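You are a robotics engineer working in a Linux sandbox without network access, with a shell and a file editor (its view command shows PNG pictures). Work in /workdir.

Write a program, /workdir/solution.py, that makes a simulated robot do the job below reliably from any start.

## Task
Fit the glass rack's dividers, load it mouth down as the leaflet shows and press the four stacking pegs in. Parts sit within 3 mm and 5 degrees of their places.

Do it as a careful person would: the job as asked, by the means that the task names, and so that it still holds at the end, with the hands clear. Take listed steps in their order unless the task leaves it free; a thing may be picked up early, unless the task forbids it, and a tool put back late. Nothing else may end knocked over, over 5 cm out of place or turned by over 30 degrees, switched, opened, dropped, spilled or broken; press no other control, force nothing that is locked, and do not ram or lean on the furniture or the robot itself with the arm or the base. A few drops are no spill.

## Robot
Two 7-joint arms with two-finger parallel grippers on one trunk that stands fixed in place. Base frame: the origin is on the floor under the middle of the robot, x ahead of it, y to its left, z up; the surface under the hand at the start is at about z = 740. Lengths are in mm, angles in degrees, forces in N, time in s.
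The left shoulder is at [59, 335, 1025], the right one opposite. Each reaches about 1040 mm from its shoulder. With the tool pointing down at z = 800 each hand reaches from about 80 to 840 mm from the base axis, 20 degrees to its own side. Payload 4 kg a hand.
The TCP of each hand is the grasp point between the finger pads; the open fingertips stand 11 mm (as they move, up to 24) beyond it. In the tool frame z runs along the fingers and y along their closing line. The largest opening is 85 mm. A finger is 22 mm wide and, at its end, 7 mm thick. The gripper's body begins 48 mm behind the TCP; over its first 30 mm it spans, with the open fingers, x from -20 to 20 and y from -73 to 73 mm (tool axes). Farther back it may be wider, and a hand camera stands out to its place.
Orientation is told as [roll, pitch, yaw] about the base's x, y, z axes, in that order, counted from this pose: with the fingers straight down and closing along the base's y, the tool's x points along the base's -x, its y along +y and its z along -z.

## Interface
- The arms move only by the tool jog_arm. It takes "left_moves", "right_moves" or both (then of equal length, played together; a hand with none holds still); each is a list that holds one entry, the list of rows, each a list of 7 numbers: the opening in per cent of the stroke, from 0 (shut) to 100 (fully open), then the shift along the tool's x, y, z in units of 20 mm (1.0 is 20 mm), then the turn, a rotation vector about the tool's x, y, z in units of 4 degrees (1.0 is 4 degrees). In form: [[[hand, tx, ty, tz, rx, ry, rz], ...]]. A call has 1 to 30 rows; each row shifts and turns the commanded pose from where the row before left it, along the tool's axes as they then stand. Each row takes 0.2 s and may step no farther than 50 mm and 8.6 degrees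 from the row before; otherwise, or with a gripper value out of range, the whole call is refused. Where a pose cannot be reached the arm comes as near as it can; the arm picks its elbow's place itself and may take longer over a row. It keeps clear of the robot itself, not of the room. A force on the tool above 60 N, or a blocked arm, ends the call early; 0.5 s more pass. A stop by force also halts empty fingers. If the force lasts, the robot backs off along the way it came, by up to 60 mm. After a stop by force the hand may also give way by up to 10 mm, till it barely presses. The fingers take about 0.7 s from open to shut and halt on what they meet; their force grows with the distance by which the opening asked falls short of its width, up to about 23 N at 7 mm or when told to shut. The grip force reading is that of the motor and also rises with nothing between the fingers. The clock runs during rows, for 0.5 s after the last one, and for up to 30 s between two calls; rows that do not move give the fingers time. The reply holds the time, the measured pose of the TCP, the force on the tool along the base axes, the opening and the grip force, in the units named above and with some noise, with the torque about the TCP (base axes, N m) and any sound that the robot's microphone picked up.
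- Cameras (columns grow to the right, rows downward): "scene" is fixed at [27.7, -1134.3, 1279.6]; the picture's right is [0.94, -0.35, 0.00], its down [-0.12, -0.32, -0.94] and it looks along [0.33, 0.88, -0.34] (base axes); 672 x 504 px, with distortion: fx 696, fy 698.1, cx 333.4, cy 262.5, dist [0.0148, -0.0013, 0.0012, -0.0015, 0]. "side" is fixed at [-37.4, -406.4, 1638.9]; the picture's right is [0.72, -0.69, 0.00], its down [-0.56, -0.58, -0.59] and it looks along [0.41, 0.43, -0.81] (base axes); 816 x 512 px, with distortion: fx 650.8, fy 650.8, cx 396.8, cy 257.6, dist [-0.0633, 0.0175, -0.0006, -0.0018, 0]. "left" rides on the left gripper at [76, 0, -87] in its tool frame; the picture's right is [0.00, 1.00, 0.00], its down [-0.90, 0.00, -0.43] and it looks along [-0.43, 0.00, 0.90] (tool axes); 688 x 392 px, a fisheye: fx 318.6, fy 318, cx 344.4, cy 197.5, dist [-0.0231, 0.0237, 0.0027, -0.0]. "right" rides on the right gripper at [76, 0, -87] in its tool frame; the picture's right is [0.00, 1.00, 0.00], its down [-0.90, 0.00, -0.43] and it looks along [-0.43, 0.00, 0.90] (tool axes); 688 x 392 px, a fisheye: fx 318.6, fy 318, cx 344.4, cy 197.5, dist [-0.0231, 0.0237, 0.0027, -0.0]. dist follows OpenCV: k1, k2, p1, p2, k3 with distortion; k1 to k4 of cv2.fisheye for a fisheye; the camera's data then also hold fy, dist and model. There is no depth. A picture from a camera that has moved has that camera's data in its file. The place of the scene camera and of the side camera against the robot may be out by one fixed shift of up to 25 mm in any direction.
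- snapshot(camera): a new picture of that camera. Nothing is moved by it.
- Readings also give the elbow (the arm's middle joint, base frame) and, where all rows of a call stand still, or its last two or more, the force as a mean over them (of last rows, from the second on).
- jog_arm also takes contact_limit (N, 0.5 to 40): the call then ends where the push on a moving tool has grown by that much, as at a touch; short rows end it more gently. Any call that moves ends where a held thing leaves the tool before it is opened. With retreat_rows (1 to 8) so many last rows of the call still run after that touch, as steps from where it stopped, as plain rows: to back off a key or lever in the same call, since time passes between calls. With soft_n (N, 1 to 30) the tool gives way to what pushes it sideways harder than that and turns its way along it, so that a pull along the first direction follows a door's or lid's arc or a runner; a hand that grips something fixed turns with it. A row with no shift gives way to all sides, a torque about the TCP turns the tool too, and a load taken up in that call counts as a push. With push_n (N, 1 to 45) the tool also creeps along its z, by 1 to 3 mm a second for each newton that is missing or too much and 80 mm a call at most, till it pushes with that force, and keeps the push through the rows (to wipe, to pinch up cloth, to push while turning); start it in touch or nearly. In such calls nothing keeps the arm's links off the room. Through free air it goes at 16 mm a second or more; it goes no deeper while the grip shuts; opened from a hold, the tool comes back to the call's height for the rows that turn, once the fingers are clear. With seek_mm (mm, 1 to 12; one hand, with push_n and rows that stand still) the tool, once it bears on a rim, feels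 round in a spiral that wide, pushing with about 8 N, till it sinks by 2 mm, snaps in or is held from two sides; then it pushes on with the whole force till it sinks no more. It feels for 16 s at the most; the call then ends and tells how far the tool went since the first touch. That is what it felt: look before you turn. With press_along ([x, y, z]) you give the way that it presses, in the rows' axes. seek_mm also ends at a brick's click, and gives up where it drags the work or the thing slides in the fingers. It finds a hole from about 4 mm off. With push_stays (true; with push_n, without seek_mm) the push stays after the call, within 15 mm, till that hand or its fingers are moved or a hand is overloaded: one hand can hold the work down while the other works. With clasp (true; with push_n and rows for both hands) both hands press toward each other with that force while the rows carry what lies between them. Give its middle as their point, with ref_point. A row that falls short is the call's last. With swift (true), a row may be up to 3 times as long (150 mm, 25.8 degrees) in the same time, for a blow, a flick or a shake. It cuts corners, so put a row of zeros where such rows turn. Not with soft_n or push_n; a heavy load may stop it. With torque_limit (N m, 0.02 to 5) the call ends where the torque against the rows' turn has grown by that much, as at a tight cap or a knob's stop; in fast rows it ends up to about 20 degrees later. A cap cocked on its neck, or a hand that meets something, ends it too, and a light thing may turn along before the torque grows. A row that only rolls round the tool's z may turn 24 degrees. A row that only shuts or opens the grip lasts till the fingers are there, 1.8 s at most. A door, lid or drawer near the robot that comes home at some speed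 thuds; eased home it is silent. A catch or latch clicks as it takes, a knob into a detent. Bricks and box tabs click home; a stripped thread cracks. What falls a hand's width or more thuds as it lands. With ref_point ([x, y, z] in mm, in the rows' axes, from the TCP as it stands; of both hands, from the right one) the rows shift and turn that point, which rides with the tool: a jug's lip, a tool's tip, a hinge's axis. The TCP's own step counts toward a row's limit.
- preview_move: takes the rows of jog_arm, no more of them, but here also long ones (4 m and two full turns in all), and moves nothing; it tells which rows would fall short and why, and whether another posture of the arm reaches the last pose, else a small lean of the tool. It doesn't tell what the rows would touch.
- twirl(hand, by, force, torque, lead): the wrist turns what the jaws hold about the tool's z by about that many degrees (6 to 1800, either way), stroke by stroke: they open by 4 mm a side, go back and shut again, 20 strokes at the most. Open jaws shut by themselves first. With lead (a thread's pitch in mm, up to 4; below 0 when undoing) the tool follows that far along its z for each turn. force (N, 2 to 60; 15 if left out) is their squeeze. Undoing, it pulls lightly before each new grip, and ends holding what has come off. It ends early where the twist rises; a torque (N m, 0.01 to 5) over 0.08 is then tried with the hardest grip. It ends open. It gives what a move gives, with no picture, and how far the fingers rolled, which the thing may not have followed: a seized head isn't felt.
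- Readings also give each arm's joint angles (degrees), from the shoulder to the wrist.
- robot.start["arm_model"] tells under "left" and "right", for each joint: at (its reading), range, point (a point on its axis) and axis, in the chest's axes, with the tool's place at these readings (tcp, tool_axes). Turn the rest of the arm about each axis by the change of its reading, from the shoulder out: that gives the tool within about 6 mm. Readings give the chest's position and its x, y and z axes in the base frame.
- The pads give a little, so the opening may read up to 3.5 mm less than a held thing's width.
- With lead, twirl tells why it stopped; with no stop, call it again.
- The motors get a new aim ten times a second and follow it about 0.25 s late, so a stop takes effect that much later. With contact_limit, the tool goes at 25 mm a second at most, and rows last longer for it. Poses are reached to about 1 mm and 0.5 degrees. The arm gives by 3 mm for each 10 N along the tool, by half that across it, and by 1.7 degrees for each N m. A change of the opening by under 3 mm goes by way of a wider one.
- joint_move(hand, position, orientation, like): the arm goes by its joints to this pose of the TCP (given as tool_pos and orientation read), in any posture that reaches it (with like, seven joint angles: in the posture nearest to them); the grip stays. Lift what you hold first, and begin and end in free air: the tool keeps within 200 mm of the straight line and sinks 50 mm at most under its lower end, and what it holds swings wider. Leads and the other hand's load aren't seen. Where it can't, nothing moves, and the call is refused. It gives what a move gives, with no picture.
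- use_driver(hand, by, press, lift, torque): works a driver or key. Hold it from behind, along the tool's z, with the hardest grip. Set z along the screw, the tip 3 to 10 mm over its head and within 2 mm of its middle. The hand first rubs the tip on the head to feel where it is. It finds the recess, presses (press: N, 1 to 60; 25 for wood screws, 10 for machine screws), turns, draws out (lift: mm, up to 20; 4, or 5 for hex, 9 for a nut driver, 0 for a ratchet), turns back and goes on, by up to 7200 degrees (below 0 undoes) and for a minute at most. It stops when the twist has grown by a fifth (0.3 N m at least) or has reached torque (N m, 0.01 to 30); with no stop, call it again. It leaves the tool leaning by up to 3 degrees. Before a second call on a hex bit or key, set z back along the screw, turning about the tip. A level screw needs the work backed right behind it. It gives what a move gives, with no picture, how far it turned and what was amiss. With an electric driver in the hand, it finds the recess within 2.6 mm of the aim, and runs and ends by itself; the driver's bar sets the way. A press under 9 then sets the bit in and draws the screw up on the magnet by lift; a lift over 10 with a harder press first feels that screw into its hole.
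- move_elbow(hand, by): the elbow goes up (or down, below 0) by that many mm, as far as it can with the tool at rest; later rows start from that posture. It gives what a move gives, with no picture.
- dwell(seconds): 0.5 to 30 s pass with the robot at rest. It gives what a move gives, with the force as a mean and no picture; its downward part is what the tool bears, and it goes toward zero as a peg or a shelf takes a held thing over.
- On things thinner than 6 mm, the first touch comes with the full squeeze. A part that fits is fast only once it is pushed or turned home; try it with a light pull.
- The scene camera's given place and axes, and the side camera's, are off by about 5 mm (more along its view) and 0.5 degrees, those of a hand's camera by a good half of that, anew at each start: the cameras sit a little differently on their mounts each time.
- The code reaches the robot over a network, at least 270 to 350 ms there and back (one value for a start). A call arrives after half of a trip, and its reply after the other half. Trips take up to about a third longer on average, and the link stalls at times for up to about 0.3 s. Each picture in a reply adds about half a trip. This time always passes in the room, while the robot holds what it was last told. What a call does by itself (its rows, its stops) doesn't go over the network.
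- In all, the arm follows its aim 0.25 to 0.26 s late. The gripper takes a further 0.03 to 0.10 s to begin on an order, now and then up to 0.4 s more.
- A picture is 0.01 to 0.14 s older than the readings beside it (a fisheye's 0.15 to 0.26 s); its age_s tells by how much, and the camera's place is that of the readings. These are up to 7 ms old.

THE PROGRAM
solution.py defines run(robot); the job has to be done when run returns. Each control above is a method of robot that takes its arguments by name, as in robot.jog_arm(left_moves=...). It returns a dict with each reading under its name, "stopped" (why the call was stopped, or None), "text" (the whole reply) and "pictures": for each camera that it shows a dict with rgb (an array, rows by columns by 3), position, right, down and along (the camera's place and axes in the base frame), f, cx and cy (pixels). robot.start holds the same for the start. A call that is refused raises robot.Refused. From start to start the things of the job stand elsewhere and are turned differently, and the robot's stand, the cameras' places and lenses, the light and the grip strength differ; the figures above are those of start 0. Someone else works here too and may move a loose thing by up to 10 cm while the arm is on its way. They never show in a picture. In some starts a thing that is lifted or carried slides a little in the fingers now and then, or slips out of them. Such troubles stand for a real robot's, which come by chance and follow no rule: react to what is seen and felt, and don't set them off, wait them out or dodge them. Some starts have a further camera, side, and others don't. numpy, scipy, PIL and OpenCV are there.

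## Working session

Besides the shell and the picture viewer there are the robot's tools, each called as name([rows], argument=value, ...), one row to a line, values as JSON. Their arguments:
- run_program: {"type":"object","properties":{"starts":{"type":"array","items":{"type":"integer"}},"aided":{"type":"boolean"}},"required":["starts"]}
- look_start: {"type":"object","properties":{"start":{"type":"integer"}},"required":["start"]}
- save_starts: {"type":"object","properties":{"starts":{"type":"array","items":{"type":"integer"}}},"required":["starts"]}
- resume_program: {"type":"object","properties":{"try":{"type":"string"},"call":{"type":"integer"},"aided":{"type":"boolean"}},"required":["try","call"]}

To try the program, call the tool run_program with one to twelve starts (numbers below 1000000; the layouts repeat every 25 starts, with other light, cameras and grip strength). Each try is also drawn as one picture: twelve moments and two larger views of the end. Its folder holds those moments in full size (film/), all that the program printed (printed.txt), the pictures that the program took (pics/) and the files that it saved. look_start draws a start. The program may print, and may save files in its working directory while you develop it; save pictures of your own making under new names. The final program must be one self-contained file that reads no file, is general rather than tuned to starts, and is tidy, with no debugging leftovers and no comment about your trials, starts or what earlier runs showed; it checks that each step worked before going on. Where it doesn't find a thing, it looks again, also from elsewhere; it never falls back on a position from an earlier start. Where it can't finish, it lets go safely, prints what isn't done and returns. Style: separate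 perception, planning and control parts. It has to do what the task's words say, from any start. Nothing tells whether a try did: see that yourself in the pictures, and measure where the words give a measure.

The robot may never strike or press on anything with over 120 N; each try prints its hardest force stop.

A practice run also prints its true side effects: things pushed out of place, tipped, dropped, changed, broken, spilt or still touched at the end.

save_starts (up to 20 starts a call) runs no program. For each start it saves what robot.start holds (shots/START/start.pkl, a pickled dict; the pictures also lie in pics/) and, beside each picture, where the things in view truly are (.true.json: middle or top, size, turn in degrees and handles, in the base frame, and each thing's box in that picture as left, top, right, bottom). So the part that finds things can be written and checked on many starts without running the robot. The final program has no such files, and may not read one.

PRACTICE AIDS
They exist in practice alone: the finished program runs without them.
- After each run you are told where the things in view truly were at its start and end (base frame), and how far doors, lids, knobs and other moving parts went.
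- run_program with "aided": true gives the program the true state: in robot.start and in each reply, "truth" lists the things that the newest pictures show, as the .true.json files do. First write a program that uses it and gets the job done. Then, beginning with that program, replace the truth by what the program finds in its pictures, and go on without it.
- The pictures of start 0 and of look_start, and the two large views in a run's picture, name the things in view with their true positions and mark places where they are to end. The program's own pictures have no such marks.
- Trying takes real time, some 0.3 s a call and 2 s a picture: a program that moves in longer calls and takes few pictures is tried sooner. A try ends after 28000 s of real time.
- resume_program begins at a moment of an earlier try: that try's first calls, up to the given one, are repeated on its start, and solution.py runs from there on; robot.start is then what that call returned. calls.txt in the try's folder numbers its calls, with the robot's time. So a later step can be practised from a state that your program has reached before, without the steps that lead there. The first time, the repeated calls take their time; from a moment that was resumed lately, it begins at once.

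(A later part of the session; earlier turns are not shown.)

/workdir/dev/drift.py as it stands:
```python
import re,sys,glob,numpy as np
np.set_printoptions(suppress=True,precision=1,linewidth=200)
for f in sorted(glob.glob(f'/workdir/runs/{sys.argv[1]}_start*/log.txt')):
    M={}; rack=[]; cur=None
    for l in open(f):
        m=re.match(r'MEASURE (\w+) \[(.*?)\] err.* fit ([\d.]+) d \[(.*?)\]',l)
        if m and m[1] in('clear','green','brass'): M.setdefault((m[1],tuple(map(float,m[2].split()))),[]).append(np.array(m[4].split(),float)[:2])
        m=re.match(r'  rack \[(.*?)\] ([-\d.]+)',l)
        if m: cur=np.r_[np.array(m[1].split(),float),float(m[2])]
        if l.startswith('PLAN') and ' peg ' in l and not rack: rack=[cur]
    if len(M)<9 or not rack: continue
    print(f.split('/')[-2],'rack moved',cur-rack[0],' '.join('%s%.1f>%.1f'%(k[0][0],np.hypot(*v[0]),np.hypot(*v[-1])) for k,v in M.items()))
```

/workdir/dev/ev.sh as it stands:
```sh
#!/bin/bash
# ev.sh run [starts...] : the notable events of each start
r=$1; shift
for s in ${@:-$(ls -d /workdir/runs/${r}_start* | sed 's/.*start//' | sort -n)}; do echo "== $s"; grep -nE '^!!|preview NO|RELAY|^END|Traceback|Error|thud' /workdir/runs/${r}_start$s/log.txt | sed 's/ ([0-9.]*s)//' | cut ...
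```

run_program(starts=[200,201,202,203,204,205,206,207,208,209,210,211])

```text
start 200: the program ran to its end; ended at 901 s after 556 calls; force stops 0; side effects: none; picture: runs/025_start200/film.png
truly, at the start (base frame, mm): 
truly, at the end (base frame, mm): glass rack middle [418.0, -11.0, 770.0], turned -6.0 degrees; blue divider middle [422.0, 22.0, 773.0], turned -6.0 degrees; yellow divider middle [386.0, -8.0, 773.0], turned -96.0 degrees; blue divider middle [415.0, -44.0, 773.0], turned -6.0 degrees; yellow divider middle [452.0, -15.0, 773.0], turned -96.0 degrees; brass measure middle [477.0, -83.0, 784.0], turned 84.0 degrees; brass measure middle [345.0, -69.0, 784.0], turned 99.0 degrees; brass measure middle [411.0, -76.0, 784.0], turned 84.0 degrees; green beaker middle [418.0, -10.0, 787.0], turned 84.0 degrees; green beaker middle [485.0, -17.0, 787.0], turned 99.0 degrees; green beaker middle [353.0, -4.0, 787.0], turned 83.0 degrees; tasting glass middle [492.0, 49.0, 790.0], turned 84.0 degrees; tasting glass middle [426.0, 55.0, 790.0], turned 99.0 degrees; tasting glass middle [360.0, 62.0, 790.0], turned 84.0 degrees; stacking peg middle [514.0, -130.0, 815.0], turned -146.0 degrees; stacking peg middle [323.0, 109.0, 815.0], turned -77.0 degrees

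start 201: the program ran to its end; ended at 982 s after 620 calls; force stops 0; side effects: none; picture: runs/025_start201/film.png
truly, at the start (base frame, mm): glass rack middle [560.0, 0.0, 770.0], turned -90.0 degrees; blue divider middle [681.0, 310.0, 771.0], turned -91.0 degrees; yellow divider middle [626.0, 311.0, 771.0], turned -91.0 degrees; blue divider middle [571.0, 312.0, 771.0], turned -91.0 degrees; yellow divider middle [516.0, 313.0, 771.0], turned -91.0 degrees; brass measure middle [647.0, -197.0, 782.0], turned 89.0 degrees; brass measure middle [545.0, -361.0, 782.0], turned 89.0 degrees; brass measure middle [446.0, -276.0, 782.0], turned 89.0 degrees; green beaker middle [646.0, -280.0, 785.0], turned 89.0 degrees; green beaker middle [547.0, -195.0, 785.0], turned 89.0 degrees; green beaker middle [445.0, -359.0, 785.0], turned 89.0 degrees; tasting glass middle [447.0, -193.0, 788.0], turned 89.0 degrees; tasting glass middle [546.0, -278.0, 788.0], turned 89.0 degrees; tasting glass middle [645.0, -363.0, 788.0], turned 89.0 degrees; stacking peg middle [796.0, 342.0, 767.0], turned 168.0 degrees; stacking peg middle [510.0, 476.0, 767.0], turned -174.0 degrees
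truly, at the end (base frame, mm): glass rack middle [559.0, 0.0, 770.0], turned -90.0 degrees; blue divider middle [526.0, 0.0, 773.0], turned -90.0 degrees; yellow divider middle [560.0, 33.0, 773.0], turned -180.0 degrees; blue divider middle [592.0, 0.0, 773.0], turned -90.0 degrees; yellow divider middle [560.0, -33.0, 773.0], turned -180.0 degrees; brass measure middle [492.0, 65.0, 784.0], turned 90.0 degrees; brass measure middle [493.0, -67.0, 784.0], turned 89.0 degrees; brass measure middle [492.0, 0.0, 784.0], turned 89.0 degrees; green beaker middle [559.0, -1.0, 787.0], turned 89.0 degrees; green beaker middle [558.0, 66.0, 787.0], turned 107.0 degrees; green beaker middle [559.0, -65.0, 787.0], turned 120.0 degrees; tasting glass middle [625.0, 0.0, 790.0], turned 44.0 degrees; tasting glass middle [624.0, -66.0, 790.0], turned 89.0 degrees; tasting glass middle [624.0, 66.0, 790.0], turned 90.0 degrees; stacking peg middle [667.0, -108.0, 815.0], turned 123.0 degrees; stacking peg middle [667.0, 108.0, 814.0], turned -171.0 degrees

start 202: the program ran to its end; ended at 1002 s after 587 calls; force stops 0; side effects: none; picture: runs/025_start202/film.png
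truly, at the start (base frame, mm): 
truly, at the end (base frame, mm): glass rack middle [516.0, 23.0, 770.0], turned -89.0 degrees; blue divider middle [483.0, 22.0, 773.0], turned -89.0 degrees; yellow divider middle [516.0, 56.0, 773.0], turned -179.0 degrees; blue divider middle [549.0, 23.0, 773.0], turned -89.0 degrees; yellow divider middle [517.0, -10.0, 773.0], turned -179.0 degrees; brass measure middle [449.0, 88.0, 784.0], turned 90.0 degrees; brass measure middle [451.0, -45.0, 784.0], turned 90.0 degrees; brass measure middle [450.0, 20.0, 784.0], turned 91.0 degrees; green beaker middle [516.0, 22.0, 787.0], turned 30.0 degrees; green beaker middle [515.0, 88.0, 787.0], turned 90.0 degrees; green beaker middle [517.0, -44.0, 787.0], turned 91.0 degrees; tasting glass middle [582.0, 24.0, 790.0], turned 90.0 degrees; tasting glass middle [581.0, 89.0, 790.0], turned 90.0 degrees; tasting glass middle [583.0, -43.0, 790.0], turned 90.0 degrees; stacking peg middle [623.0, 132.0, 815.0], turned -152.0 degrees; stacking peg middle [409.0, -86.0, 815.0], turned -16.0 degrees

start 203: the program ran to its end; ended at 928 s after 558 calls; force stops 0; side effects: none; picture: runs/025_start203/film.png
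truly, at the start (base frame, mm): 
truly, at the end (base frame, mm): glass rack middle [461.0, 56.0, 770.0], turned -91.0 degrees; blue divider middle [428.0, 57.0, 773.0], turned -91.0 degrees; yellow divider middle [462.0, 89.0, 773.0], turned 179.0 degrees; blue divider middle [494.0, 56.0, 773.0], turned -91.0 degrees; yellow divider middle [461.0, 23.0, 773.0], turned 179.0 degrees; brass measure middle [396.0, 122.0, 784.0], turned 87.0 degrees; brass measure middle [394.0, -9.0, 784.0], turned 87.0 degrees; brass measure middle [394.0, 57.0, 784.0], turned 87.0 degrees; green beaker middle [460.0, -10.0, 787.0], turned 133.0 degrees; green beaker middle [462.0, 122.0, 787.0], turned 87.0 degrees; green beaker middle [461.0, 57.0, 787.0], turned 87.0 degrees; tasting glass middle [527.0, 120.0, 790.0], turned 87.0 degrees; tasting glass middle [528.0, 55.0, 790.0], turned 87.0 degrees; tasting glass middle [526.0, -11.0, 790.0], turned 86.0 degrees; stacking peg middle [571.0, 163.0, 815.0], turned 3.0 degrees; stacking peg middle [352.0, -50.0, 815.0], turned 175.0 degrees

start 204: the program ran to its end; ended at 902 s after 546 calls; force stops 0; side effects: none; picture: runs/025_start204/film.png
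truly, at the start (base frame, mm): glass rack middle [567.0, -98.0, 770.0], turned -80.0 degrees; blue divider middle [680.0, 195.0, 771.0], turned -90.0 degrees; yellow divider middle [625.0, 195.0, 771.0], turned -90.0 degrees; blue divider middle [570.0, 195.0, 771.0], turned -90.0 degrees; yellow divider middle [515.0, 195.0, 771.0], turned -90.0 degrees; brass measure middle [655.0, -312.0, 782.0], turned 90.0 degrees; brass measure middle [555.0, -478.0, 782.0], turned 90.0 degrees; brass measure middle [455.0, -395.0, 782.0], turned 90.0 degrees; green beaker middle [655.0, -395.0, 785.0], turned 90.0 degrees; green beaker middle [555.0, -312.0, 785.0], turned 90.0 degrees; green beaker middle [455.0, -478.0, 785.0], turned 90.0 degrees; tasting glass middle [455.0, -312.0, 788.0], turned 90.0 degrees; tasting glass middle [555.0, -395.0, 788.0], turned 90.0 degrees; tasting glass middle [655.0, -478.0, 788.0], turned 90.0 degrees; stacking peg middle [762.0, 201.0, 749.0], turned 83.0 degrees; stacking peg middle [388.0, 18.0, 767.0], turned 75.0 degrees
truly, at the end (base frame, mm): glass rack middle [568.0, -98.0, 770.0], turned -79.0 degrees; blue divider middle [601.0, -92.0, 773.0], turned -79.0 degrees; yellow divider middle [563.0, -65.0, 773.0], turned -169.0 degrees; blue divider middle [536.0, -104.0, 773.0], turned -79.0 degrees; yellow divider middle [575.0, -130.0, 773.0], turned -170.0 degrees; brass measure middle [491.0, -45.0, 784.0], turned 86.0 degrees; brass measure middle [516.0, -175.0, 784.0], turned 116.0 degrees; brass measure middle [502.0, -110.0, 784.0], turned 86.0 degrees; green beaker middle [568.0, -98.0, 787.0], turned 85.0 degrees; green beaker middle [556.0, -34.0, 787.0], turned 86.0 degrees; green beaker middle [581.0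, -163.0, 787.0], turned 85.0 degrees; tasting glass middle [622.0, -21.0, 790.0], turned 55.0 degrees; tasting glass middle [633.0, -87.0, 790.0], turned 86.0 degrees; tasting glass middle [644.0, -150.0, 790.0], turned 86.0 degrees; stacking peg middle [482.0, -224.0, 814.0], turned 90.0 degrees; stacking peg middle [654.0, 28.0, 814.0], turned 83.0 degrees

start 205: the program ran to its end; ended at 818 s after 511 calls; force stops 0; side effects: none; picture: runs/025_start205/film.png
truly, at the start (base frame, mm): 
truly, at the end (base frame, mm): glass rack middle [566.0, -56.0, 770.0], turned -91.0 degrees; blue divider middle [534.0, -56.0, 773.0], turned -91.0 degrees; yellow divider middle [568.0, -23.0, 773.0], turned -1.0 degrees; blue divider middle [600.0, -56.0, 773.0], turned -91.0 degrees; yellow divider middle [566.0, -88.0, 773.0], turned 179.0 degrees; brass measure middle [501.0, 10.0, 784.0], turned 43.0 degrees; brass measure middle [500.0, -122.0, 784.0], turned 92.0 degrees; brass measure middle [500.0, -56.0, 784.0], turned 89.0 degrees; green beaker middle [568.0, -56.0, 787.0], turned 88.0 degrees; green beaker middle [567.0, 11.0, 787.0], turned 88.0 degrees; green beaker middle [566.0, -123.0, 787.0], turned 88.0 degrees; tasting glass middle [634.0, 10.0, 790.0], turned 88.0 degrees; tasting glass middle [633.0, -56.0, 790.0], turned 88.0 degrees; tasting glass middle [632.0, -123.0, 790.0], turned 88.0 degrees; stacking peg middle [676.0, 51.0, 815.0], turned 82.0 degrees; stacking peg middle [673.0, -165.0, 815.0], turned 118.0 degrees

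start 206: the program ran to its end; ended at 831 s after 517 calls; force stops 0; side effects: none; picture: runs/025_start206/film.png
truly, at the start (base frame, mm): 
truly, at the end (base frame, mm): glass rack middle [521.0, 39.0, 770.0], turned -91.0 degrees; blue divider middle [489.0, 39.0, 773.0], turned -91.0 degrees; yellow divider middle [521.0, 6.0, 773.0], turned -1.0 degrees; blue divider middle [555.0, 38.0, 773.0], turned -91.0 degrees; yellow divider middle [523.0, 71.0, 773.0], turned -1.0 degrees; brass measure middle [456.0, 105.0, 784.0], turned 89.0 degrees; brass measure middle [455.0, -27.0, 784.0], turned 89.0 degrees; brass measure middle [456.0, 38.0, 784.0], turned 90.0 degrees; green beaker middle [522.0, 38.0, 787.0], turned 89.0 degrees; green beaker middle [522.0, 104.0, 787.0], turned 93.0 degrees; green beaker middle [520.0, -28.0, 787.0], turned 89.0 degrees; tasting glass middle [588.0, 38.0, 790.0], turned 89.0 degrees; tasting glass middle [586.0, -28.0, 790.0], turned 29.0 degrees; tasting glass middle [589.0, 104.0, 790.0], turned 89.0 degrees; stacking peg middle [627.0, -71.0, 814.0], turned -148.0 degrees; stacking peg middle [412.0, -68.0, 815.0], turned -60.0 degrees

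start 207: the program ran to its end; ended at 1065 s after 647 calls; force stops 0; side effects: none; picture: runs/025_start207/film.png
truly, at the start (base frame, mm): 
truly, at the end (base frame, mm): glass rack middle [431.0, -49.0, 770.0], turned -79.0 degrees; blue divider middle [399.0, -55.0, 773.0], turned -79.0 degrees; yellow divider middle [426.0, -16.0, 773.0], turned -169.0 degrees; blue divider middle [464.0, -43.0, 773.0], turned -79.0 degrees; yellow divider middle [438.0, -81.0, 773.0], turned -169.0 degrees; brass measure middle [354.0, 3.0, 784.0], turned 117.0 degrees; brass measure middle [380.0, -126.0, 784.0], turned 91.0 degrees; brass measure middle [366.0, -62.0, 784.0], turned 90.0 degrees; green beaker middle [418.0, 15.0, 787.0], turned 88.0 degrees; green beaker middle [431.0, -50.0, 787.0], turned 70.0 degrees; green beaker middle [444.0, -113.0, 787.0], turned 56.0 degrees; tasting glass middle [483.0, 29.0, 790.0], turned 86.0 degrees; tasting glass middle [496.0, -36.0, 790.0], turned 92.0 degrees; tasting glass middle [509.0, -100.0, 790.0], turned 131.0 degrees; stacking peg middle [305.0, 36.0, 815.0], turned -51.0 degrees; stacking peg middle [347.0, -176.0, 815.0], turned -101.0 degrees

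start 208: the program ran to its end; ended at 860 s after 520 calls; force stops 0; side effects: none; picture: runs/025_start208/film.png
truly, at the start (base frame, mm): 
truly, at the end (base frame, mm): glass rack middle [463.0, 97.0, 770.0], turned 80.0 degrees; blue divider middle [431.0, 103.0, 773.0], turned -100.0 degrees; yellow divider middle [470.0, 129.0, 773.0], turned -10.0 degrees; blue divider middle [496.0, 91.0, 773.0], turned -100.0 degrees; yellow divider middle [457.0, 65.0, 773.0], turned -10.0 degrees; brass measure middle [528.0, 85.0, 784.0], turned 79.0 degrees; brass measure middle [516.0, 21.0, 784.0], turned 95.0 degrees; brass measure middle [540.0, 151.0, 784.0], turned 95.0 degrees; green beaker middle [463.0, 97.0, 787.0], turned 65.0 degrees; green beaker middle [475.0, 162.0, 787.0], turned 125.0 degrees; green beaker middle [451.0, 33.0, 787.0], turned 109.0 degrees; tasting glass middle [409.0, 174.0, 790.0], turned 95.0 degrees; tasting glass middle [397.0, 110.0, 790.0], turned 20.0 degrees; tasting glass middle [386.0, 43.0, 790.0], turned 95.0 degrees; stacking peg middle [338.0, 10.0, 815.0], turned 159.0 degrees; stacking peg middle [377.0, 223.0, 815.0], turned 28.0 degrees

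start 209: the program ran to its end; ended at 918 s after 539 calls; force stops 0; side effects: none; picture: runs/025_start209/film.png
truly, at the start (base frame, mm): 
truly, at the end (base frame, mm): glass rack middle [523.0, 64.0, 770.0], turned -89.0 degrees; blue divider middle [490.0, 63.0, 773.0], turned -89.0 degrees; yellow divider middle [523.0, 98.0, 773.0], turned -179.0 degrees; blue divider middle [556.0, 65.0, 773.0], turned -89.0 degrees; yellow divider middle [524.0, 31.0, 773.0], turned -178.0 degrees; brass measure middle [455.0, 129.0, 784.0], turned 91.0 degrees; brass measure middle [458.0, -4.0, 784.0], turned 91.0 degrees; brass measure middle [457.0, 62.0, 784.0], turned 91.0 degrees; green beaker middle [522.0, 65.0, 787.0], turned 91.0 degrees; green beaker middle [520.0, 130.0, 787.0], turned 107.0 degrees; green beaker middle [525.0, -1.0, 787.0], turned 91.0 degrees; tasting glass middle [589.0, 66.0, 790.0], turned 92.0 degrees; tasting glass middle [591.0, 0.0, 790.0], turned 92.0 degrees; tasting glass middle [587.0, 132.0, 790.0], turned 17.0 degrees; stacking peg middle [634.0, -41.0, 815.0], turned -62.0 degrees; stacking peg middle [413.0, 170.0, 815.0], turned -167.0 degrees

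start 210: the program ran to its end; ended at 949 s after 588 calls; force stops 0; side effects: none; picture: runs/025_start210/film.png
truly, at the start (base frame, mm): 
truly, at the end (base frame, mm): glass rack middle [507.0, -8.0, 770.0], turned -99.0 degrees; blue divider middle [474.0, -3.0, 773.0], turned -99.0 degrees; yellow divider middle [512.0, 24.0, 773.0], turned -9.0 degrees; blue divider middle [540.0, -13.0, 773.0], turned -99.0 degrees; yellow divider middle [502.0, -41.0, 773.0], turned -9.0 degrees; brass measure middle [451.0, 68.0, 784.0], turned 81.0 degrees; brass measure middle [430.0, -62.0, 784.0], turned 95.0 degrees; brass measure middle [441.0, 2.0, 784.0], turned 95.0 degrees; green beaker middle [507.0, -8.0, 787.0], turned 95.0 degrees; green beaker middle [516.0, 58.0, 787.0], turned 95.0 degrees; green beaker middle [496.0, -73.0, 787.0], turned 110.0 degrees; tasting glass middle [583.0, 47.0, 790.0], turned 80.0 degrees; tasting glass middle [572.0, -18.0, 790.0], turned 51.0 degrees; tasting glass middle [562.0, -82.0, 790.0], turned 96.0 degrees; stacking peg middle [630.0, 82.0, 814.0], turned -162.0 degrees; stacking peg middle [383.0, -97.0, 815.0], turned 160.0 degrees

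start 211: the program ran to its end; ended at 848 s after 529 calls; force stops 0; side effects: none; picture: runs/025_start211/film.png
truly, at the start (base frame, mm): glass rack middle [517.0, 15.0, 770.0], turned 91.0 degrees; blue divider middle [686.0, 298.0, 771.0], turned -91.0 degrees; yellow divider middle [631.0, 299.0, 771.0], turned -91.0 degrees; blue divider middle [576.0, 299.0, 771.0], turned -91.0 degrees; yellow divider middle [521.0, 300.0, 771.0], turned -91.0 degrees; brass measure middle [656.0, -209.0, 782.0], turned 89.0 degrees; brass measure middle [554.0, -373.0, 782.0], turned 89.0 degrees; brass measure middle [455.0, -289.0, 782.0], turned 89.0 degrees; green beaker middle [655.0, -292.0, 785.0], turned 89.0 degrees; green beaker middle [556.0, -207.0, 785.0], turned 89.0 degrees; green beaker middle [454.0, -372.0, 785.0], turned 89.0 degrees; tasting glass middle [456.0, -206.0, 788.0], turned 89.0 degrees; tasting glass middle [555.0, -290.0, 788.0], turned 89.0 degrees; tasting glass middle [654.0, -375.0, 788.0], turned 89.0 degrees; stacking peg middle [492.0, 272.0, 771.0], turned 72.0 degrees; stacking peg middle [718.0, 359.0, 771.0], turned -89.0 degrees
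truly, at the end (base frame, mm): glass rack middle [516.0, 14.0, 770.0], turned 91.0 degrees; blue divider middle [484.0, 13.0, 773.0], turned -89.0 degrees; yellow divider middle [516.0, 47.0, 773.0], turned -179.0 degrees; blue divider middle [550.0, 15.0, 773.0], turned -89.0 degrees; yellow divider middle [517.0, -19.0, 773.0], turned -179.0 degrees; brass measure middle [581.0, 81.0, 784.0], turned 80.0 degrees; brass measure middle [584.0, -52.0, 784.0], turned 91.0 degrees; brass measure middle [582.0, 15.0, 784.0], turned 91.0 degrees; green beaker middle [516.0, 15.0, 787.0], turned 91.0 degrees; green beaker middle [515.0, 80.0, 787.0], turned 90.0 degrees; green beaker middle [517.0, -52.0, 787.0], turned 92.0 degrees; tasting glass middle [448.0, 80.0, 790.0], turned 31.0 degrees; tasting glass middle [450.0, 12.0, 790.0], turned 91.0 degrees; tasting glass middle [451.0, -54.0, 790.0], turned 90.0 degrees; stacking peg middle [411.0, -96.0, 815.0], turned 74.0 degrees; stacking peg middle [406.0, 119.0, 815.0], turned -88.0 degrees
```

```bash
cd /workdir; cat runs/025_start*/printed.txt | head; W=150 N=60 dev/ev.sh 025 | grep -vE "no route|untwist|preview|TUMBLED" | head -100; python3 dev/drift.py 025
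```

```text
== 200
608:END 17
== 201
53:!! EXAMINED [796.3 342.7 767.5] t0 f0.78 | [371.2  68.9 767.6] t0 f0.78 | [509.3 477.5 767.5] t0 f0.55 | [395.4 -93.8 767.6] t1 f0.61
297:!! SETBACK in put_in : the green beaker slipped out of the fingers
311:!! EXAMINED [ 646.4 -279.5  785.2] t0 f0.84 | [ 443.9 -359.2  785.1] t0 f1.00 | [ 555.4 -129.5  793.3] t17 f0.97
670:END 17
== 202
419:!! LOST peg [336.3  -0.2 750. ]
420:!! SETBACK in fetch : the stacking peg or its neighbours are not where they were
427:!! FOUND peg [499.6 552.4 749.6] tilt 89 fit 0.66
435:!! SETBACK in put_in : the stacking peg slipped out of the fingers
452:!! EXAMINED [321.  308.  767.6] t0 f0.67 | [348.9  29.9 767.3] t0 f0.83 | [499.6 552.4 749.6] t89 f0.66 | [434.  464.1 754.4] t90 f0.80
454:!! LOST peg [499.6 552.4 749.6]
455:!! FOUND peg [489.8 529.6 767.8] tilt 0 fit 0.72
461:!! SETBACK in fetch : the stacking peg or its neighbours are not where they were
472:RELAY PLAN left peg at [433.6 465.  753.2] tilt 90 cost 121.8 skew 0 open 66 tool [433.7 463.6 769.1] [-15.8  -0.6  92. ] end [407.2 562.5 765.4] 
637:END 17
== 203
56:!! EXAMINED [394.4 361.7 771.6] t0 f0.97 | [313.3 363.7 771.4] t0 f0.83 | [444.2 485.7 771.1] t0 f0.64 | [305.4 147.  767.7] t0 f0.47
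255:!! LOST clear [ 543.9 -318.8  788.3]
256:!! FOUND clear [ 505.7 -303.2  788.1] tilt 0 fit 0.57
257:!! SETBACK in fetch : the tasting glass is no longer under the hand
328:!! SETBACK in put_in : the green beaker slipped out of the fingers
339:!! EXAMINED [ 343.4 -311.2  785.1] t0 f0.97 | [ 547.4 -232.4  785.7] t0 f0.98
630:END 17
== 204
53:!! EXAMINED [492.4 185.3 771.7] t0 f0.92 | [761.7 201.  749.6] t91 f0.84 | [ 398.6 -163.3  767.8] t0 f0.56 | [388.7  17.2 767.8] t0 f0.56
595:END 17
== 205
564:END 17
== 206
570:END 17
== 207
208:!! SETBACK in put_in : the tasting glass slipped out of the fingers
219:!! EXAMINED [ 605.4 -428.4  788. ] t0 f0.80 | [ 509.9 -339.   788.9] t0 f0.68
233:!! SETBACK in put_in : the tasting glass slipped out of the fingers
250:!! EXAMINED [ 604.2 -427.8  788.8] t0 f0.75 | [ 509.4 -337.8  788.8] t0 f0.72
329:!! SETBACK in put_in : the green beaker slipped out of the fingers
341:!! EXAMINED [ 604.5 -344.1  785.2] t0 f0.94 | [ 404.1 -427.7  785.5] t0 f0.95 | [ 506.  -260.8  785.8] t0 f1.00
385:!! LOST green [ 604.4 -345.   785.3]
386:!! FOUND green [ 548.8 -321.1  785.3] tilt 0 fit 0.88
387:!! SETBACK in fetch : the green beaker is no longer under the hand
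522:!! SETBACK in put_in : the brass measure slipped out of the fingers
533:!! EXAMINED [ 514.2 -428.5  782.5] t0 f0.84
703:END 17
== 208
570:END 17
== 209
591:END 17
== 210
464:RELAY PLAN left peg at [712.  227.9 749.5] tilt 92 cost 138.4 skew 0 open 25 tool [703.5 233.9 772.1] [-13.5 -28.4   4.1] end [609.8 505.7 772.6] 
647:END 17
== 211
354:!! LOST brass [ 656.1 -208.   782.2]
355:!! FOUND brass [ 585.8 -197.8  782.1] tilt 0 fit 0.81
356:!! SETBACK in fetch : the brass measure is no longer under the hand
588:END 17
025_start200 rack moved [-0.5 -1.  -0.5] c0.9>1.1 c0.5>0.6 c0.6>0.8 g0.8>1.0 g0.3>0.5 g0.5>0.4 b0.7>1.2 b0.8>0.9 b0.1>0.5
025_start201 rack moved [-0.3 -0.3 -0.1] c0.5>0.1 c0.9>1.2 c0.6>0.3 g0.6>0.4 g0.7>0.5 g0.5>1.0 b0.9>1.3 b0.9>1.7 b0.1>0.1
025_start202 rack moved [ 0.1  0.4 -0. ] c0.8>1.1 c0.3>0.8 c0.2>0.3 g0.8>0.9 g0.9>0.8 g1.0>1.4 b0.5>1.1 b1.1>2.0 b0.4>1.1
025_start203 rack moved [ 0.2  0.1 -0.1] c1.0>1.7 c0.7>1.2 c0.2>0.7 g0.4>0.4 g0.7>0.7 g1.2>0.9 b1.0>0.6 b0.7>1.3 b0.7>0.3
025_start204 rack moved [-0.5 -0.2  0.2] c0.3>1.0 c0.6>0.5 c1.5>2.0 g0.8>0.9 g0.0>0.2 g0.9>0.9 b0.9>0.7 b0.4>0.9 b0.9>1.4
025_start205 rack moved [-0.3  0.2  0.1] c0.6>0.7 c0.6>0.8 c0.1>0.4 g0.9>1.3 g1.5>1.5 g0.5>0.6 b0.3>0.8 b0.5>0.8 b0.1>0.8
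025_start206 rack moved [-0.2  0.1  0. ] c0.9>1.1 c0.6>0.4 c1.3>0.8 g0.8>0.2 g0.9>0.5 g0.5>0.6 b0.3>0.9 b1.2>1.2 b1.0>1.1
025_start207 rack moved [ 0.1  0.3 -0.1] c1.0>0.6 c0.6>0.2 c0.5>0.2 g1.2>0.8 g0.9>1.1 g0.9>0.9 b0.6>0.9 b1.2>1.1 b0.4>0.6
025_start208 rack moved [-0.4  0.5 -0.1] c0.5>0.9 c1.4>1.2 c0.4>1.4 g0.4>0.1 g0.3>0.2 g0.6>1.0 b0.3>0.4 b0.9>0.8 b0.9>1.0
025_start209 rack moved [0.1 0.2 0. ] c0.7>0.5 c0.6>0.7 c0.7>0.9 g1.4>1.2 g0.7>0.8 g0.4>0.9 b0.7>0.9 b0.4>0.9 b0.8>1.3
025_start210 rack moved [-1.1  0.1 -0.4] c0.2>0.4 c0.8>0.4 c1.1>1.3 g0.8>1.6 g0.7>0.7 g0.7>0.5 b1.1>1.8 b0.4>1.1 b0.6>1.8
025_start211 rack moved [-0.3  0.1  0.1] c1.3>1.1 c0.6>0.8 c0.5>0.7 g0.6>0.4 g0.8>1.2 g0.1>0.9 b0.5>0.4 b0.1>0.2 b1.3>1.1
```

run_program(starts=[212,213,214,215,216,217,237,238,239,240,241,242])

```text
start 212: the program ran to its end; ended at 798 s after 501 calls; force stops 0; side effects: none; picture: runs/026_start212/film.png
truly, at the start (base frame, mm): 
truly, at the end (base frame, mm): glass rack middle [445.0, -5.0, 770.0], turned 6.0 degrees; blue divider middle [442.0, 27.0, 773.0], turned -174.0 degrees; yellow divider middle [413.0, -10.0, 773.0], turned -85.0 degrees; blue divider middle [449.0, -39.0, 773.0], turned -174.0 degrees; yellow divider middle [479.0, -3.0, 773.0], turned -84.0 degrees; brass measure middle [518.0, -66.0, 784.0], turned 96.0 degrees; brass measure middle [387.0, -78.0, 784.0], turned 96.0 degrees; brass measure middle [453.0, -72.0, 784.0], turned 132.0 degrees; green beaker middle [446.0, -6.0, 787.0], turned 96.0 degrees; green beaker middle [512.0, 1.0, 787.0], turned 127.0 degrees; green beaker middle [380.0, -12.0, 787.0], turned 96.0 degrees; tasting glass middle [505.0, 65.0, 790.0], turned 95.0 degrees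; tasting glass middle [439.0, 61.0, 790.0], turned 96.0 degrees; tasting glass middle [374.0, 54.0, 790.0], turned 51.0 degrees; stacking peg middle [564.0, -102.0, 815.0], turned -5.0 degrees; stacking peg middle [543.0, 113.0, 815.0], turned 129.0 degrees

start 213: the program ran to its end; ended at 1075 s after 600 calls; force stops 0; side effects: none; picture: runs/026_start213/film.png
truly, at the start (base frame, mm): 
truly, at the end (base frame, mm): glass rack middle [530.0, 93.0, 770.0], turned -91.0 degrees; blue divider middle [497.0, 93.0, 773.0], turned -91.0 degrees; yellow divider middle [529.0, 59.0, 773.0], turned -1.0 degrees; blue divider middle [563.0, 92.0, 773.0], turned -91.0 degrees; yellow divider middle [531.0, 126.0, 773.0], turned -1.0 degrees; brass measure middle [465.0, 160.0, 784.0], turned 88.0 degrees; brass measure middle [462.0, 27.0, 784.0], turned 88.0 degrees; brass measure middle [464.0, 93.0, 784.0], turned 88.0 degrees; green beaker middle [530.0, 93.0, 787.0], turned 43.0 degrees; green beaker middle [530.0, 26.0, 787.0], turned 166.0 degrees; green beaker middle [530.0, 159.0, 787.0], turned 88.0 degrees; tasting glass middle [595.0, 26.0, 790.0], turned 88.0 degrees; tasting glass middle [595.0, 92.0, 790.0], turned 88.0 degrees; tasting glass middle [597.0, 159.0, 790.0], turned 118.0 degrees; stacking peg middle [420.0, -14.0, 815.0], turned 62.0 degrees; stacking peg middle [640.0, 199.0, 815.0], turned -61.0 degrees

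start 214: the program ran to its end; ended at 827 s after 518 calls; force stops 0; side effects: none; picture: runs/026_start214/film.png
truly, at the start (base frame, mm): glass rack middle [468.0, -39.0, 770.0], turned -90.0 degrees; blue divider middle [640.0, 241.0, 771.0], turned -91.0 degrees; yellow divider middle [585.0, 241.0, 771.0], turned -91.0 degrees; blue divider middle [530.0, 242.0, 771.0], turned -91.0 degrees; yellow divider middle [475.0, 243.0, 771.0], turned -91.0 degrees; brass measure middle [608.0, -266.0, 782.0], turned 89.0 degrees; brass measure middle [505.0, -430.0, 782.0], turned 89.0 degrees; brass measure middle [406.0, -346.0, 782.0], turned 89.0 degrees; green beaker middle [606.0, -349.0, 785.0], turned 89.0 degrees; green beaker middle [508.0, -264.0, 785.0], turned 89.0 degrees; green beaker middle [405.0, -429.0, 785.0], turned 89.0 degrees; tasting glass middle [408.0, -263.0, 788.0], turned 89.0 degrees; tasting glass middle [506.0, -347.0, 788.0], turned 89.0 degrees; tasting glass middle [605.0, -432.0, 788.0], turned 89.0 degrees; stacking peg middle [358.0, 184.0, 771.0], turned 149.0 degrees; stacking peg middle [504.0, 201.0, 771.0], turned -71.0 degrees
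truly, at the end (base frame, mm): glass rack middle [467.0, -42.0, 770.0], turned -90.0 degrees; blue divider middle [435.0, -41.0, 773.0], turned -90.0 degrees; yellow divider middle [468.0, -9.0, 773.0], turned 0.0 degrees; blue divider middle [501.0, -42.0, 773.0], turned -90.0 degrees; yellow divider middle [468.0, -75.0, 773.0], turned 180.0 degrees; brass measure middle [403.0, 24.0, 784.0], turned 89.0 degrees; brass measure middle [401.0, -108.0, 784.0], turned 89.0 degrees; brass measure middle [402.0, -42.0, 784.0], turned 89.0 degrees; green beaker middle [468.0, -42.0, 787.0], turned 90.0 degrees; green beaker middle [467.0, 24.0, 787.0], turned 90.0 degrees; green beaker middle [467.0, -108.0, 787.0], turned 90.0 degrees; tasting glass middle [533.0, 25.0, 790.0], turned 89.0 degrees; tasting glass middle [532.0, -42.0, 790.0], turned 89.0 degrees; tasting glass middle [533.0, -107.0, 790.0], turned 74.0 degrees; stacking peg middle [576.0, 66.0, 815.0], turned 148.0 degrees; stacking peg middle [359.0, -149.0, 815.0], turned -72.0 degrees

start 215: the program ran to its end; ended at 886 s after 501 calls; force stops 0; side effects: none; picture: runs/026_start215/film.png
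truly, at the start (base frame, mm): glass rack middle [397.0, 53.0, 770.0], turned -90.0 degrees; blue divider middle [571.0, 348.0, 771.0], turned -94.0 degrees; yellow divider middle [516.0, 352.0, 771.0], turned -94.0 degrees; blue divider middle [461.0, 356.0, 771.0], turned -94.0 degrees; yellow divider middle [407.0, 360.0, 771.0], turned -94.0 degrees; brass measure middle [509.0, -156.0, 782.0], turned 86.0 degrees; brass measure middle [397.0, -314.0, 782.0], turned 86.0 degrees; brass measure middle [303.0, -224.0, 782.0], turned 86.0 degrees; green beaker middle [503.0, -239.0, 785.0], turned 86.0 degrees; green beaker middle [409.0, -149.0, 785.0], turned 86.0 degrees; green beaker middle [297.0, -307.0, 785.0], turned 86.0 degrees; tasting glass middle [309.0, -141.0, 788.0], turned 86.0 degrees; tasting glass middle [403.0, -231.0, 788.0], turned 86.0 degrees; tasting glass middle [497.0, -322.0, 788.0], turned 86.0 degrees; stacking peg middle [216.0, 423.0, 767.0], turned 38.0 degrees; stacking peg middle [501.0, 226.0, 771.0], turned -116.0 degrees
truly, at the end (base frame, mm): glass rack middle [396.0, 50.0, 770.0], turned -90.0 degrees; blue divider middle [364.0, 50.0, 773.0], turned -90.0 degrees; yellow divider middle [397.0, 83.0, 773.0], turned 180.0 degrees; blue divider middle [430.0, 50.0, 773.0], turned -90.0 degrees; yellow divider middle [396.0, 17.0, 773.0], turned -180.0 degrees; brass measure middle [330.0, 115.0, 784.0], turned 101.0 degrees; brass measure middle [330.0, -17.0, 784.0], turned 56.0 degrees; brass measure middle [329.0, 48.0, 784.0], turned 86.0 degrees; green beaker middle [397.0, 50.0, 787.0], turned 86.0 degrees; green beaker middle [397.0, 115.0, 787.0], turned 86.0 degrees; green beaker middle [397.0, -16.0, 787.0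], turned 101.0 degrees; tasting glass middle [462.0, 116.0, 790.0], turned 41.0 degrees; tasting glass middle [462.0, 50.0, 790.0], turned 86.0 degrees; tasting glass middle [462.0, -17.0, 790.0], turned 86.0 degrees; stacking peg middle [289.0, -58.0, 815.0], turned 39.0 degrees; stacking peg middle [505.0, -58.0, 815.0], turned -116.0 degrees

start 216: the program ran to its end; ended at 907 s after 543 calls; force stops 0; side effects: none; picture: runs/026_start216/film.png
truly, at the start (base frame, mm): 
truly, at the end (base frame, mm): glass rack middle [413.0, -33.0, 770.0], turned -178.0 degrees; blue divider middle [412.0, 0.0, 773.0], turned -178.0 degrees; yellow divider middle [380.0, -35.0, 773.0], turned -88.0 degrees; blue divider middle [414.0, -66.0, 773.0], turned -178.0 degrees; yellow divider middle [447.0, -32.0, 773.0], turned -88.0 degrees; brass measure middle [478.0, 35.0, 784.0], turned 92.0 degrees; brass measure middle [344.0, 31.0, 784.0], turned 32.0 degrees; brass measure middle [411.0, 34.0, 784.0], turned 92.0 degrees; green beaker middle [412.0, -34.0, 787.0], turned 143.0 degrees; green beaker middle [480.0, -31.0, 787.0], turned 92.0 degrees; green beaker middle [348.0, -36.0, 787.0], turned 92.0 degrees; tasting glass middle [482.0, -96.0, 790.0], turned 92.0 degrees; tasting glass middle [415.0, -99.0, 790.0], turned 63.0 degrees; tasting glass middle [349.0, -101.0, 790.0], turned 92.0 degrees; stacking peg middle [525.0, -137.0, 815.0], turned -176.0 degrees; stacking peg middle [302.0, 71.0, 815.0], turned 31.0 degrees

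start 217: the program ran to its end; ended at 933 s after 558 calls; force stops 0; side effects: none; picture: runs/026_start217/film.png
truly, at the start (base frame, mm): 
truly, at the end (base frame, mm): glass rack middle [455.0, -15.0, 770.0], turned -89.0 degrees; blue divider middle [423.0, -15.0, 773.0], turned -89.0 degrees; yellow divider middle [456.0, 18.0, 773.0], turned 1.0 degrees; blue divider middle [489.0, -14.0, 773.0], turned -89.0 degrees; yellow divider middle [456.0, -48.0, 773.0], turned 1.0 degrees; brass measure middle [390.0, 50.0, 784.0], turned 92.0 degrees; brass measure middle [391.0, -82.0, 784.0], turned 91.0 degrees; brass measure middle [390.0, -16.0, 784.0], turned 91.0 degrees; green beaker middle [456.0, -15.0, 787.0], turned 92.0 degrees; green beaker middle [455.0, 50.0, 787.0], turned 92.0 degrees; green beaker middle [456.0, -81.0, 787.0], turned 92.0 degrees; tasting glass middle [521.0, 52.0, 790.0], turned 46.0 degrees; tasting glass middle [521.0, -14.0, 790.0], turned 92.0 degrees; tasting glass middle [522.0, -81.0, 790.0], turned 92.0 degrees; stacking peg middle [564.0, -122.0, 815.0], turned -174.0 degrees; stacking peg middle [347.0, 92.0, 815.0], turned 124.0 degrees

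start 237: the program ran to its end; ended at 855 s after 526 calls; force stops 0; side effects: none; picture: runs/026_start237/film.png
truly, at the start (base frame, mm): 
truly, at the end (base frame, mm): glass rack middle [445.0, -7.0, 770.0], turned 6.0 degrees; blue divider middle [442.0, 26.0, 773.0], turned -174.0 degrees; yellow divider middle [412.0, -11.0, 773.0], turned -84.0 degrees; blue divider middle [449.0, -40.0, 773.0], turned -174.0 degrees; yellow divider middle [478.0, -4.0, 773.0], turned -84.0 degrees; brass measure middle [518.0, -67.0, 784.0], turned 111.0 degrees; brass measure middle [385.0, -79.0, 784.0], turned 96.0 degrees; brass measure middle [452.0, -72.0, 784.0], turned 96.0 degrees; green beaker middle [445.0, -6.0, 787.0], turned 96.0 degrees; green beaker middle [512.0, 0.0, 787.0], turned 81.0 degrees; green beaker middle [381.0, -13.0, 787.0], turned 81.0 degrees; tasting glass middle [505.0, 66.0, 790.0], turned 96.0 degrees; tasting glass middle [439.0, 59.0, 790.0], turned 96.0 degrees; tasting glass middle [373.0, 52.0, 790.0], turned 81.0 degrees; stacking peg middle [564.0, -104.0, 815.0], turned -5.0 degrees; stacking peg middle [542.0, 111.0, 815.0], turned 130.0 degrees

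start 238: the program ran to its end; ended at 897 s after 522 calls; force stops 0; side effects: none; picture: runs/026_start238/film.png
truly, at the start (base frame, mm): 
truly, at the end (base frame, mm): glass rack middle [530.0, 92.0, 770.0], turned -91.0 degrees; blue divider middle [498.0, 93.0, 773.0], turned -91.0 degrees; yellow divider middle [530.0, 59.0, 773.0], turned -1.0 degrees; blue divider middle [564.0, 91.0, 773.0], turned -91.0 degrees; yellow divider middle [532.0, 125.0, 773.0], turned -1.0 degrees; brass measure middle [465.0, 158.0, 784.0], turned 88.0 degrees; brass measure middle [463.0, 27.0, 784.0], turned 88.0 degrees; brass measure middle [464.0, 92.0, 784.0], turned 88.0 degrees; green beaker middle [529.0, 27.0, 787.0], turned 73.0 degrees; green beaker middle [530.0, 91.0, 787.0], turned 88.0 degrees; green beaker middle [532.0, 157.0, 787.0], turned 88.0 degrees; tasting glass middle [595.0, 25.0, 790.0], turned 88.0 degrees; tasting glass middle [596.0, 91.0, 790.0], turned 88.0 degrees; tasting glass middle [596.0, 157.0, 790.0], turned -138.0 degrees; stacking peg middle [420.0, -14.0, 815.0], turned 62.0 degrees; stacking peg middle [640.0, 198.0, 815.0], turned -61.0 degrees

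start 239: the program ran to its end; ended at 914 s after 545 calls; force stops 0; side effects: none; picture: runs/026_start239/film.png
truly, at the start (base frame, mm): glass rack middle [468.0, -39.0, 770.0], turned -90.0 degrees; blue divider middle [640.0, 241.0, 771.0], turned -91.0 degrees; yellow divider middle [585.0, 241.0, 771.0], turned -91.0 degrees; blue divider middle [530.0, 242.0, 771.0], turned -91.0 degrees; yellow divider middle [475.0, 243.0, 771.0], turned -91.0 degrees; brass measure middle [608.0, -266.0, 782.0], turned 89.0 degrees; brass measure middle [505.0, -430.0, 782.0], turned 89.0 degrees; brass measure middle [406.0, -346.0, 782.0], turned 89.0 degrees; green beaker middle [606.0, -349.0, 785.0], turned 89.0 degrees; green beaker middle [508.0, -264.0, 785.0], turned 89.0 degrees; green beaker middle [405.0, -429.0, 785.0], turned 89.0 degrees; tasting glass middle [408.0, -263.0, 788.0], turned 89.0 degrees; tasting glass middle [506.0, -347.0, 788.0], turned 89.0 degrees; tasting glass middle [605.0, -432.0, 788.0], turned 89.0 degrees; stacking peg middle [358.0, 184.0, 771.0], turned 149.0 degrees; stacking peg middle [504.0, 201.0, 771.0], turned -71.0 degrees
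truly, at the end (base frame, mm): glass rack middle [467.0, -41.0, 770.0], turned -90.0 degrees; blue divider middle [435.0, -41.0, 773.0], turned -90.0 degrees; yellow divider middle [467.0, -8.0, 773.0], turned 0.0 degrees; blue divider middle [501.0, -42.0, 773.0], turned -90.0 degrees; yellow divider middle [468.0, -74.0, 773.0], turned 180.0 degrees; brass measure middle [403.0, 26.0, 784.0], turned 89.0 degrees; brass measure middle [402.0, -107.0, 784.0], turned 89.0 degrees; brass measure middle [401.0, -41.0, 784.0], turned 89.0 degrees; green beaker middle [468.0, -108.0, 787.0], turned 100.0 degrees; green beaker middle [468.0, 25.0, 787.0], turned 86.0 degrees; green beaker middle [466.0, -41.0, 787.0], turned 89.0 degrees; tasting glass middle [534.0, 24.0, 790.0], turned 89.0 degrees; tasting glass middle [533.0, -109.0, 790.0], turned 89.0 degrees; tasting glass middle [532.0, -41.0, 790.0], turned 88.0 degrees; stacking peg middle [576.0, 66.0, 815.0], turned 148.0 degrees; stacking peg middle [360.0, -149.0, 815.0], turned -72.0 degrees

start 240: the program ran to its end; ended at 813 s after 482 calls; force stops 0; side effects: none; picture: runs/026_start240/film.png
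truly, at the start (base frame, mm): glass rack middle [398.0, 53.0, 770.0], turned -90.0 degrees; blue divider middle [571.0, 348.0, 771.0], turned -94.0 degrees; yellow divider middle [516.0, 352.0, 771.0], turned -94.0 degrees; blue divider middle [462.0, 356.0, 771.0], turned -94.0 degrees; yellow divider middle [407.0, 360.0, 771.0], turned -94.0 degrees; brass measure middle [509.0, -156.0, 782.0], turned 86.0 degrees; brass measure middle [397.0, -314.0, 782.0], turned 86.0 degrees; brass measure middle [303.0, -224.0, 782.0], turned 86.0 degrees; green beaker middle [503.0, -239.0, 785.0], turned 86.0 degrees; green beaker middle [409.0, -149.0, 785.0], turned 86.0 degrees; green beaker middle [297.0, -307.0, 785.0], turned 86.0 degrees; tasting glass middle [309.0, -141.0, 788.0], turned 86.0 degrees; tasting glass middle [403.0, -232.0, 788.0], turned 86.0 degrees; tasting glass middle [497.0, -322.0, 788.0], turned 86.0 degrees; stacking peg middle [217.0, 423.0, 767.0], turned 38.0 degrees; stacking peg middle [501.0, 226.0, 771.0], turned -116.0 degrees
truly, at the end (base frame, mm): glass rack middle [397.0, 52.0, 770.0], turned -90.0 degrees; blue divider middle [364.0, 52.0, 773.0], turned -90.0 degrees; yellow divider middle [398.0, 85.0, 773.0], turned -180.0 degrees; blue divider middle [430.0, 52.0, 773.0], turned -90.0 degrees; yellow divider middle [398.0, 19.0, 773.0], turned -180.0 degrees; brass measure middle [331.0, 117.0, 784.0], turned 71.0 degrees; brass measure middle [331.0, -14.0, 784.0], turned 85.0 degrees; brass measure middle [331.0, 51.0, 784.0], turned 86.0 degrees; green beaker middle [397.0, 52.0, 787.0], turned 86.0 degrees; green beaker middle [397.0, 118.0, 787.0], turned 86.0 degrees; green beaker middle [398.0, -14.0, 787.0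], turned 56.0 degrees; tasting glass middle [463.0, 119.0, 790.0], turned 86.0 degrees; tasting glass middle [463.0, 53.0, 790.0], turned 41.0 degrees; tasting glass middle [463.0, -13.0, 790.0], turned 86.0 degrees; stacking peg middle [290.0, -56.0, 815.0], turned 40.0 degrees; stacking peg middle [505.0, -55.0, 815.0], turned -114.0 degrees

start 241: the program ran to its end; ended at 874 s after 542 calls; force stops 0; side effects: none; picture: runs/026_start241/film.png
truly, at the start (base frame, mm): 
truly, at the end (base frame, mm): glass rack middle [414.0, -36.0, 770.0], turned -178.0 degrees; blue divider middle [413.0, -4.0, 773.0], turned -178.0 degrees; yellow divider middle [381.0, -38.0, 773.0], turned -88.0 degrees; blue divider middle [415.0, -70.0, 773.0], turned -178.0 degrees; yellow divider middle [447.0, -35.0, 773.0], turned -88.0 degrees; brass measure middle [479.0, 31.0, 784.0], turned 92.0 degrees; brass measure middle [345.0, 27.0, 784.0], turned 93.0 degrees; brass measure middle [411.0, 30.0, 784.0], turned 123.0 degrees; green beaker middle [413.0, -36.0, 787.0], turned 92.0 degrees; green beaker middle [481.0, -35.0, 787.0], turned 47.0 degrees; green beaker middle [348.0, -38.0, 787.0], turned 93.0 degrees; tasting glass middle [482.0, -100.0, 790.0], turned 92.0 degrees; tasting glass middle [416.0, -102.0, 790.0], turned 92.0 degrees; tasting glass middle [350.0, -105.0, 790.0], turned 92.0 degrees; stacking peg middle [526.0, -140.0, 815.0], turned -176.0 degrees; stacking peg middle [302.0, 68.0, 815.0], turned 30.0 degrees

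start 242: the program ran to its end; ended at 879 s after 525 calls; force stops 0; side effects: none; picture: runs/026_start242/film.png
truly, at the start (base frame, mm): 
truly, at the end (base frame, mm): glass rack middle [455.0, -16.0, 770.0], turned -90.0 degrees; blue divider middle [423.0, -16.0, 773.0], turned -90.0 degrees; yellow divider middle [456.0, 17.0, 773.0], turned 0.0 degrees; blue divider middle [489.0, -16.0, 773.0], turned -90.0 degrees; yellow divider middle [456.0, -49.0, 773.0], turned 0.0 degrees; brass measure middle [389.0, 50.0, 784.0], turned 91.0 degrees; brass measure middle [389.0, -83.0, 784.0], turned 91.0 degrees; brass measure middle [389.0, -16.0, 784.0], turned 91.0 degrees; green beaker middle [455.0, -16.0, 787.0], turned 90.0 degrees; green beaker middle [454.0, 50.0, 787.0], turned 76.0 degrees; green beaker middle [456.0, -83.0, 787.0], turned 91.0 degrees; tasting glass middle [521.0, 50.0, 790.0], turned 46.0 degrees; tasting glass middle [522.0, -16.0, 790.0], turned 76.0 degrees; tasting glass middle [521.0, -82.0, 790.0], turned 91.0 degrees; stacking peg middle [348.0, -125.0, 815.0], turned -174.0 degrees; stacking peg middle [347.0, 91.0, 815.0], turned 125.0 degrees
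```

```bash
cd /workdir; cp -r src /tmp/src_026; cat runs/026_start*/printed.txt | head; W=150 N=60 dev/ev.sh 026 | grep -vE "no route|untwist|preview|TUMBLED" | head -100; python3 dev/drift.py 026 | python3 -c "
import sys,re
for l in sys.stdin: print(l.split()[0],max(map(float,re.findall(r'>([0-9.]+)',l))),end='; ')"
```

```text
== 212
369:!! LOST brass [ 405.6 -295.   782.2]
370:!! FOUND brass [ 481.2 -273.6  782.1] tilt 0 fit 0.99
371:!! SETBACK in fetch : the brass measure is no longer under the hand
561:END 17
== 213
260:!! SETBACK in put_in : the green beaker slipped out of the fingers
273:!! EXAMINED [ 606.1 -183.7  785. ] t0 f1.00 | [ 404.4 -262.8  785.1] t0 f0.97 | [510.9 -78.  785.7] t0 f0.98
288:!! SETBACK in put_in : the green beaker slipped out of the fingers
304:!! EXAMINED [ 606.  -183.7  785.3] t0 f0.97 | [ 404.4 -262.8  785.1] t0 f0.97 | [ 533.9 -145.6  768. ] t95 f0.93
306:RELAY PLAN right green at [ 533.9 -145.6  768. ] tilt 95 cost 18.6 skew 0 open 56 tool [ 528.7 -131.6  778.9] [  -7.8   -9.9 -255.9] end None None
317:!! HANDOVERS 8 (array([ 42.8,   5.2, -79.5]), array([-60.8, -11.8,  98.2]), array([ 0.,  0., 78.]))
648:END 17
== 214
572:END 17
== 215
558:END 17
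== 216
197:!! LOST clear [ 455.2 -345.3  788.4]
198:!! FOUND clear [ 389.1 -287.7  787.9] tilt 0 fit 0.79
199:!! SETBACK in fetch : the tasting glass is no longer under the hand
298:!! SETBACK in put_in : the green beaker slipped out of the fingers
309:!! EXAMINED [ 354.6 -428.3  785. ] t0 f0.94 | [ 551.4 -352.   785.7] t0 f0.97
610:END 17
== 217
160:!! SETBACK in put_in : the yellow divider met something on its way in
617:END 17
== 237
173:!! LOST clear [ 405.3 -211.4  788.4]
174:!! FOUND clear [ 440.  -228.7  788.3] tilt 0 fit 0.84
175:!! SETBACK in fetch : the tasting glass is no longer under the hand
587:END 17
== 238
226:!! SETBACK in put_in : the tasting glass slipped out of the fingers
237:!! EXAMINED [ 604.4 -265.9  789. ] t0 f0.72
572:END 17
== 239
263:!! SETBACK in put_in : the green beaker slipped out of the fingers
278:!! EXAMINED [ 606.5 -349.3  785.1] t0 f0.96 | [ 404.3 -428.5  785. ] t0 f0.99 | [ 506.8 -263.8  785.6] t0 f0.95
598:END 17
== 240
537:END 17
== 241
385:!! SETBACK in put_in : the brass measure slipped out of the fingers
396:!! EXAMINED [ 455.3 -427.9  782. ] t0 f0.97 | [ 358.3 -342.6  782.3] t0 f0.88
598:END 17
== 242
203:!! LOST clear [ 453.6 -305.7  788.3]
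204:!! FOUND clear [ 470.9 -328.4  788.3] tilt 0 fit 0.81
205:!! SETBACK in fetch : the tasting glass is no longer under the hand
588:END 17
026_start212 1.8; 026_start213 1.7; 026_start214 1.6; 026_start215 1.6; 026_start216 1.6; 026_start217 1.0; 026_start237 1.7; 026_start238 1.0; 026_start239 1.5; 026_start240 1.1; 026_start241 1.4; 026_start242 1.3; 
```

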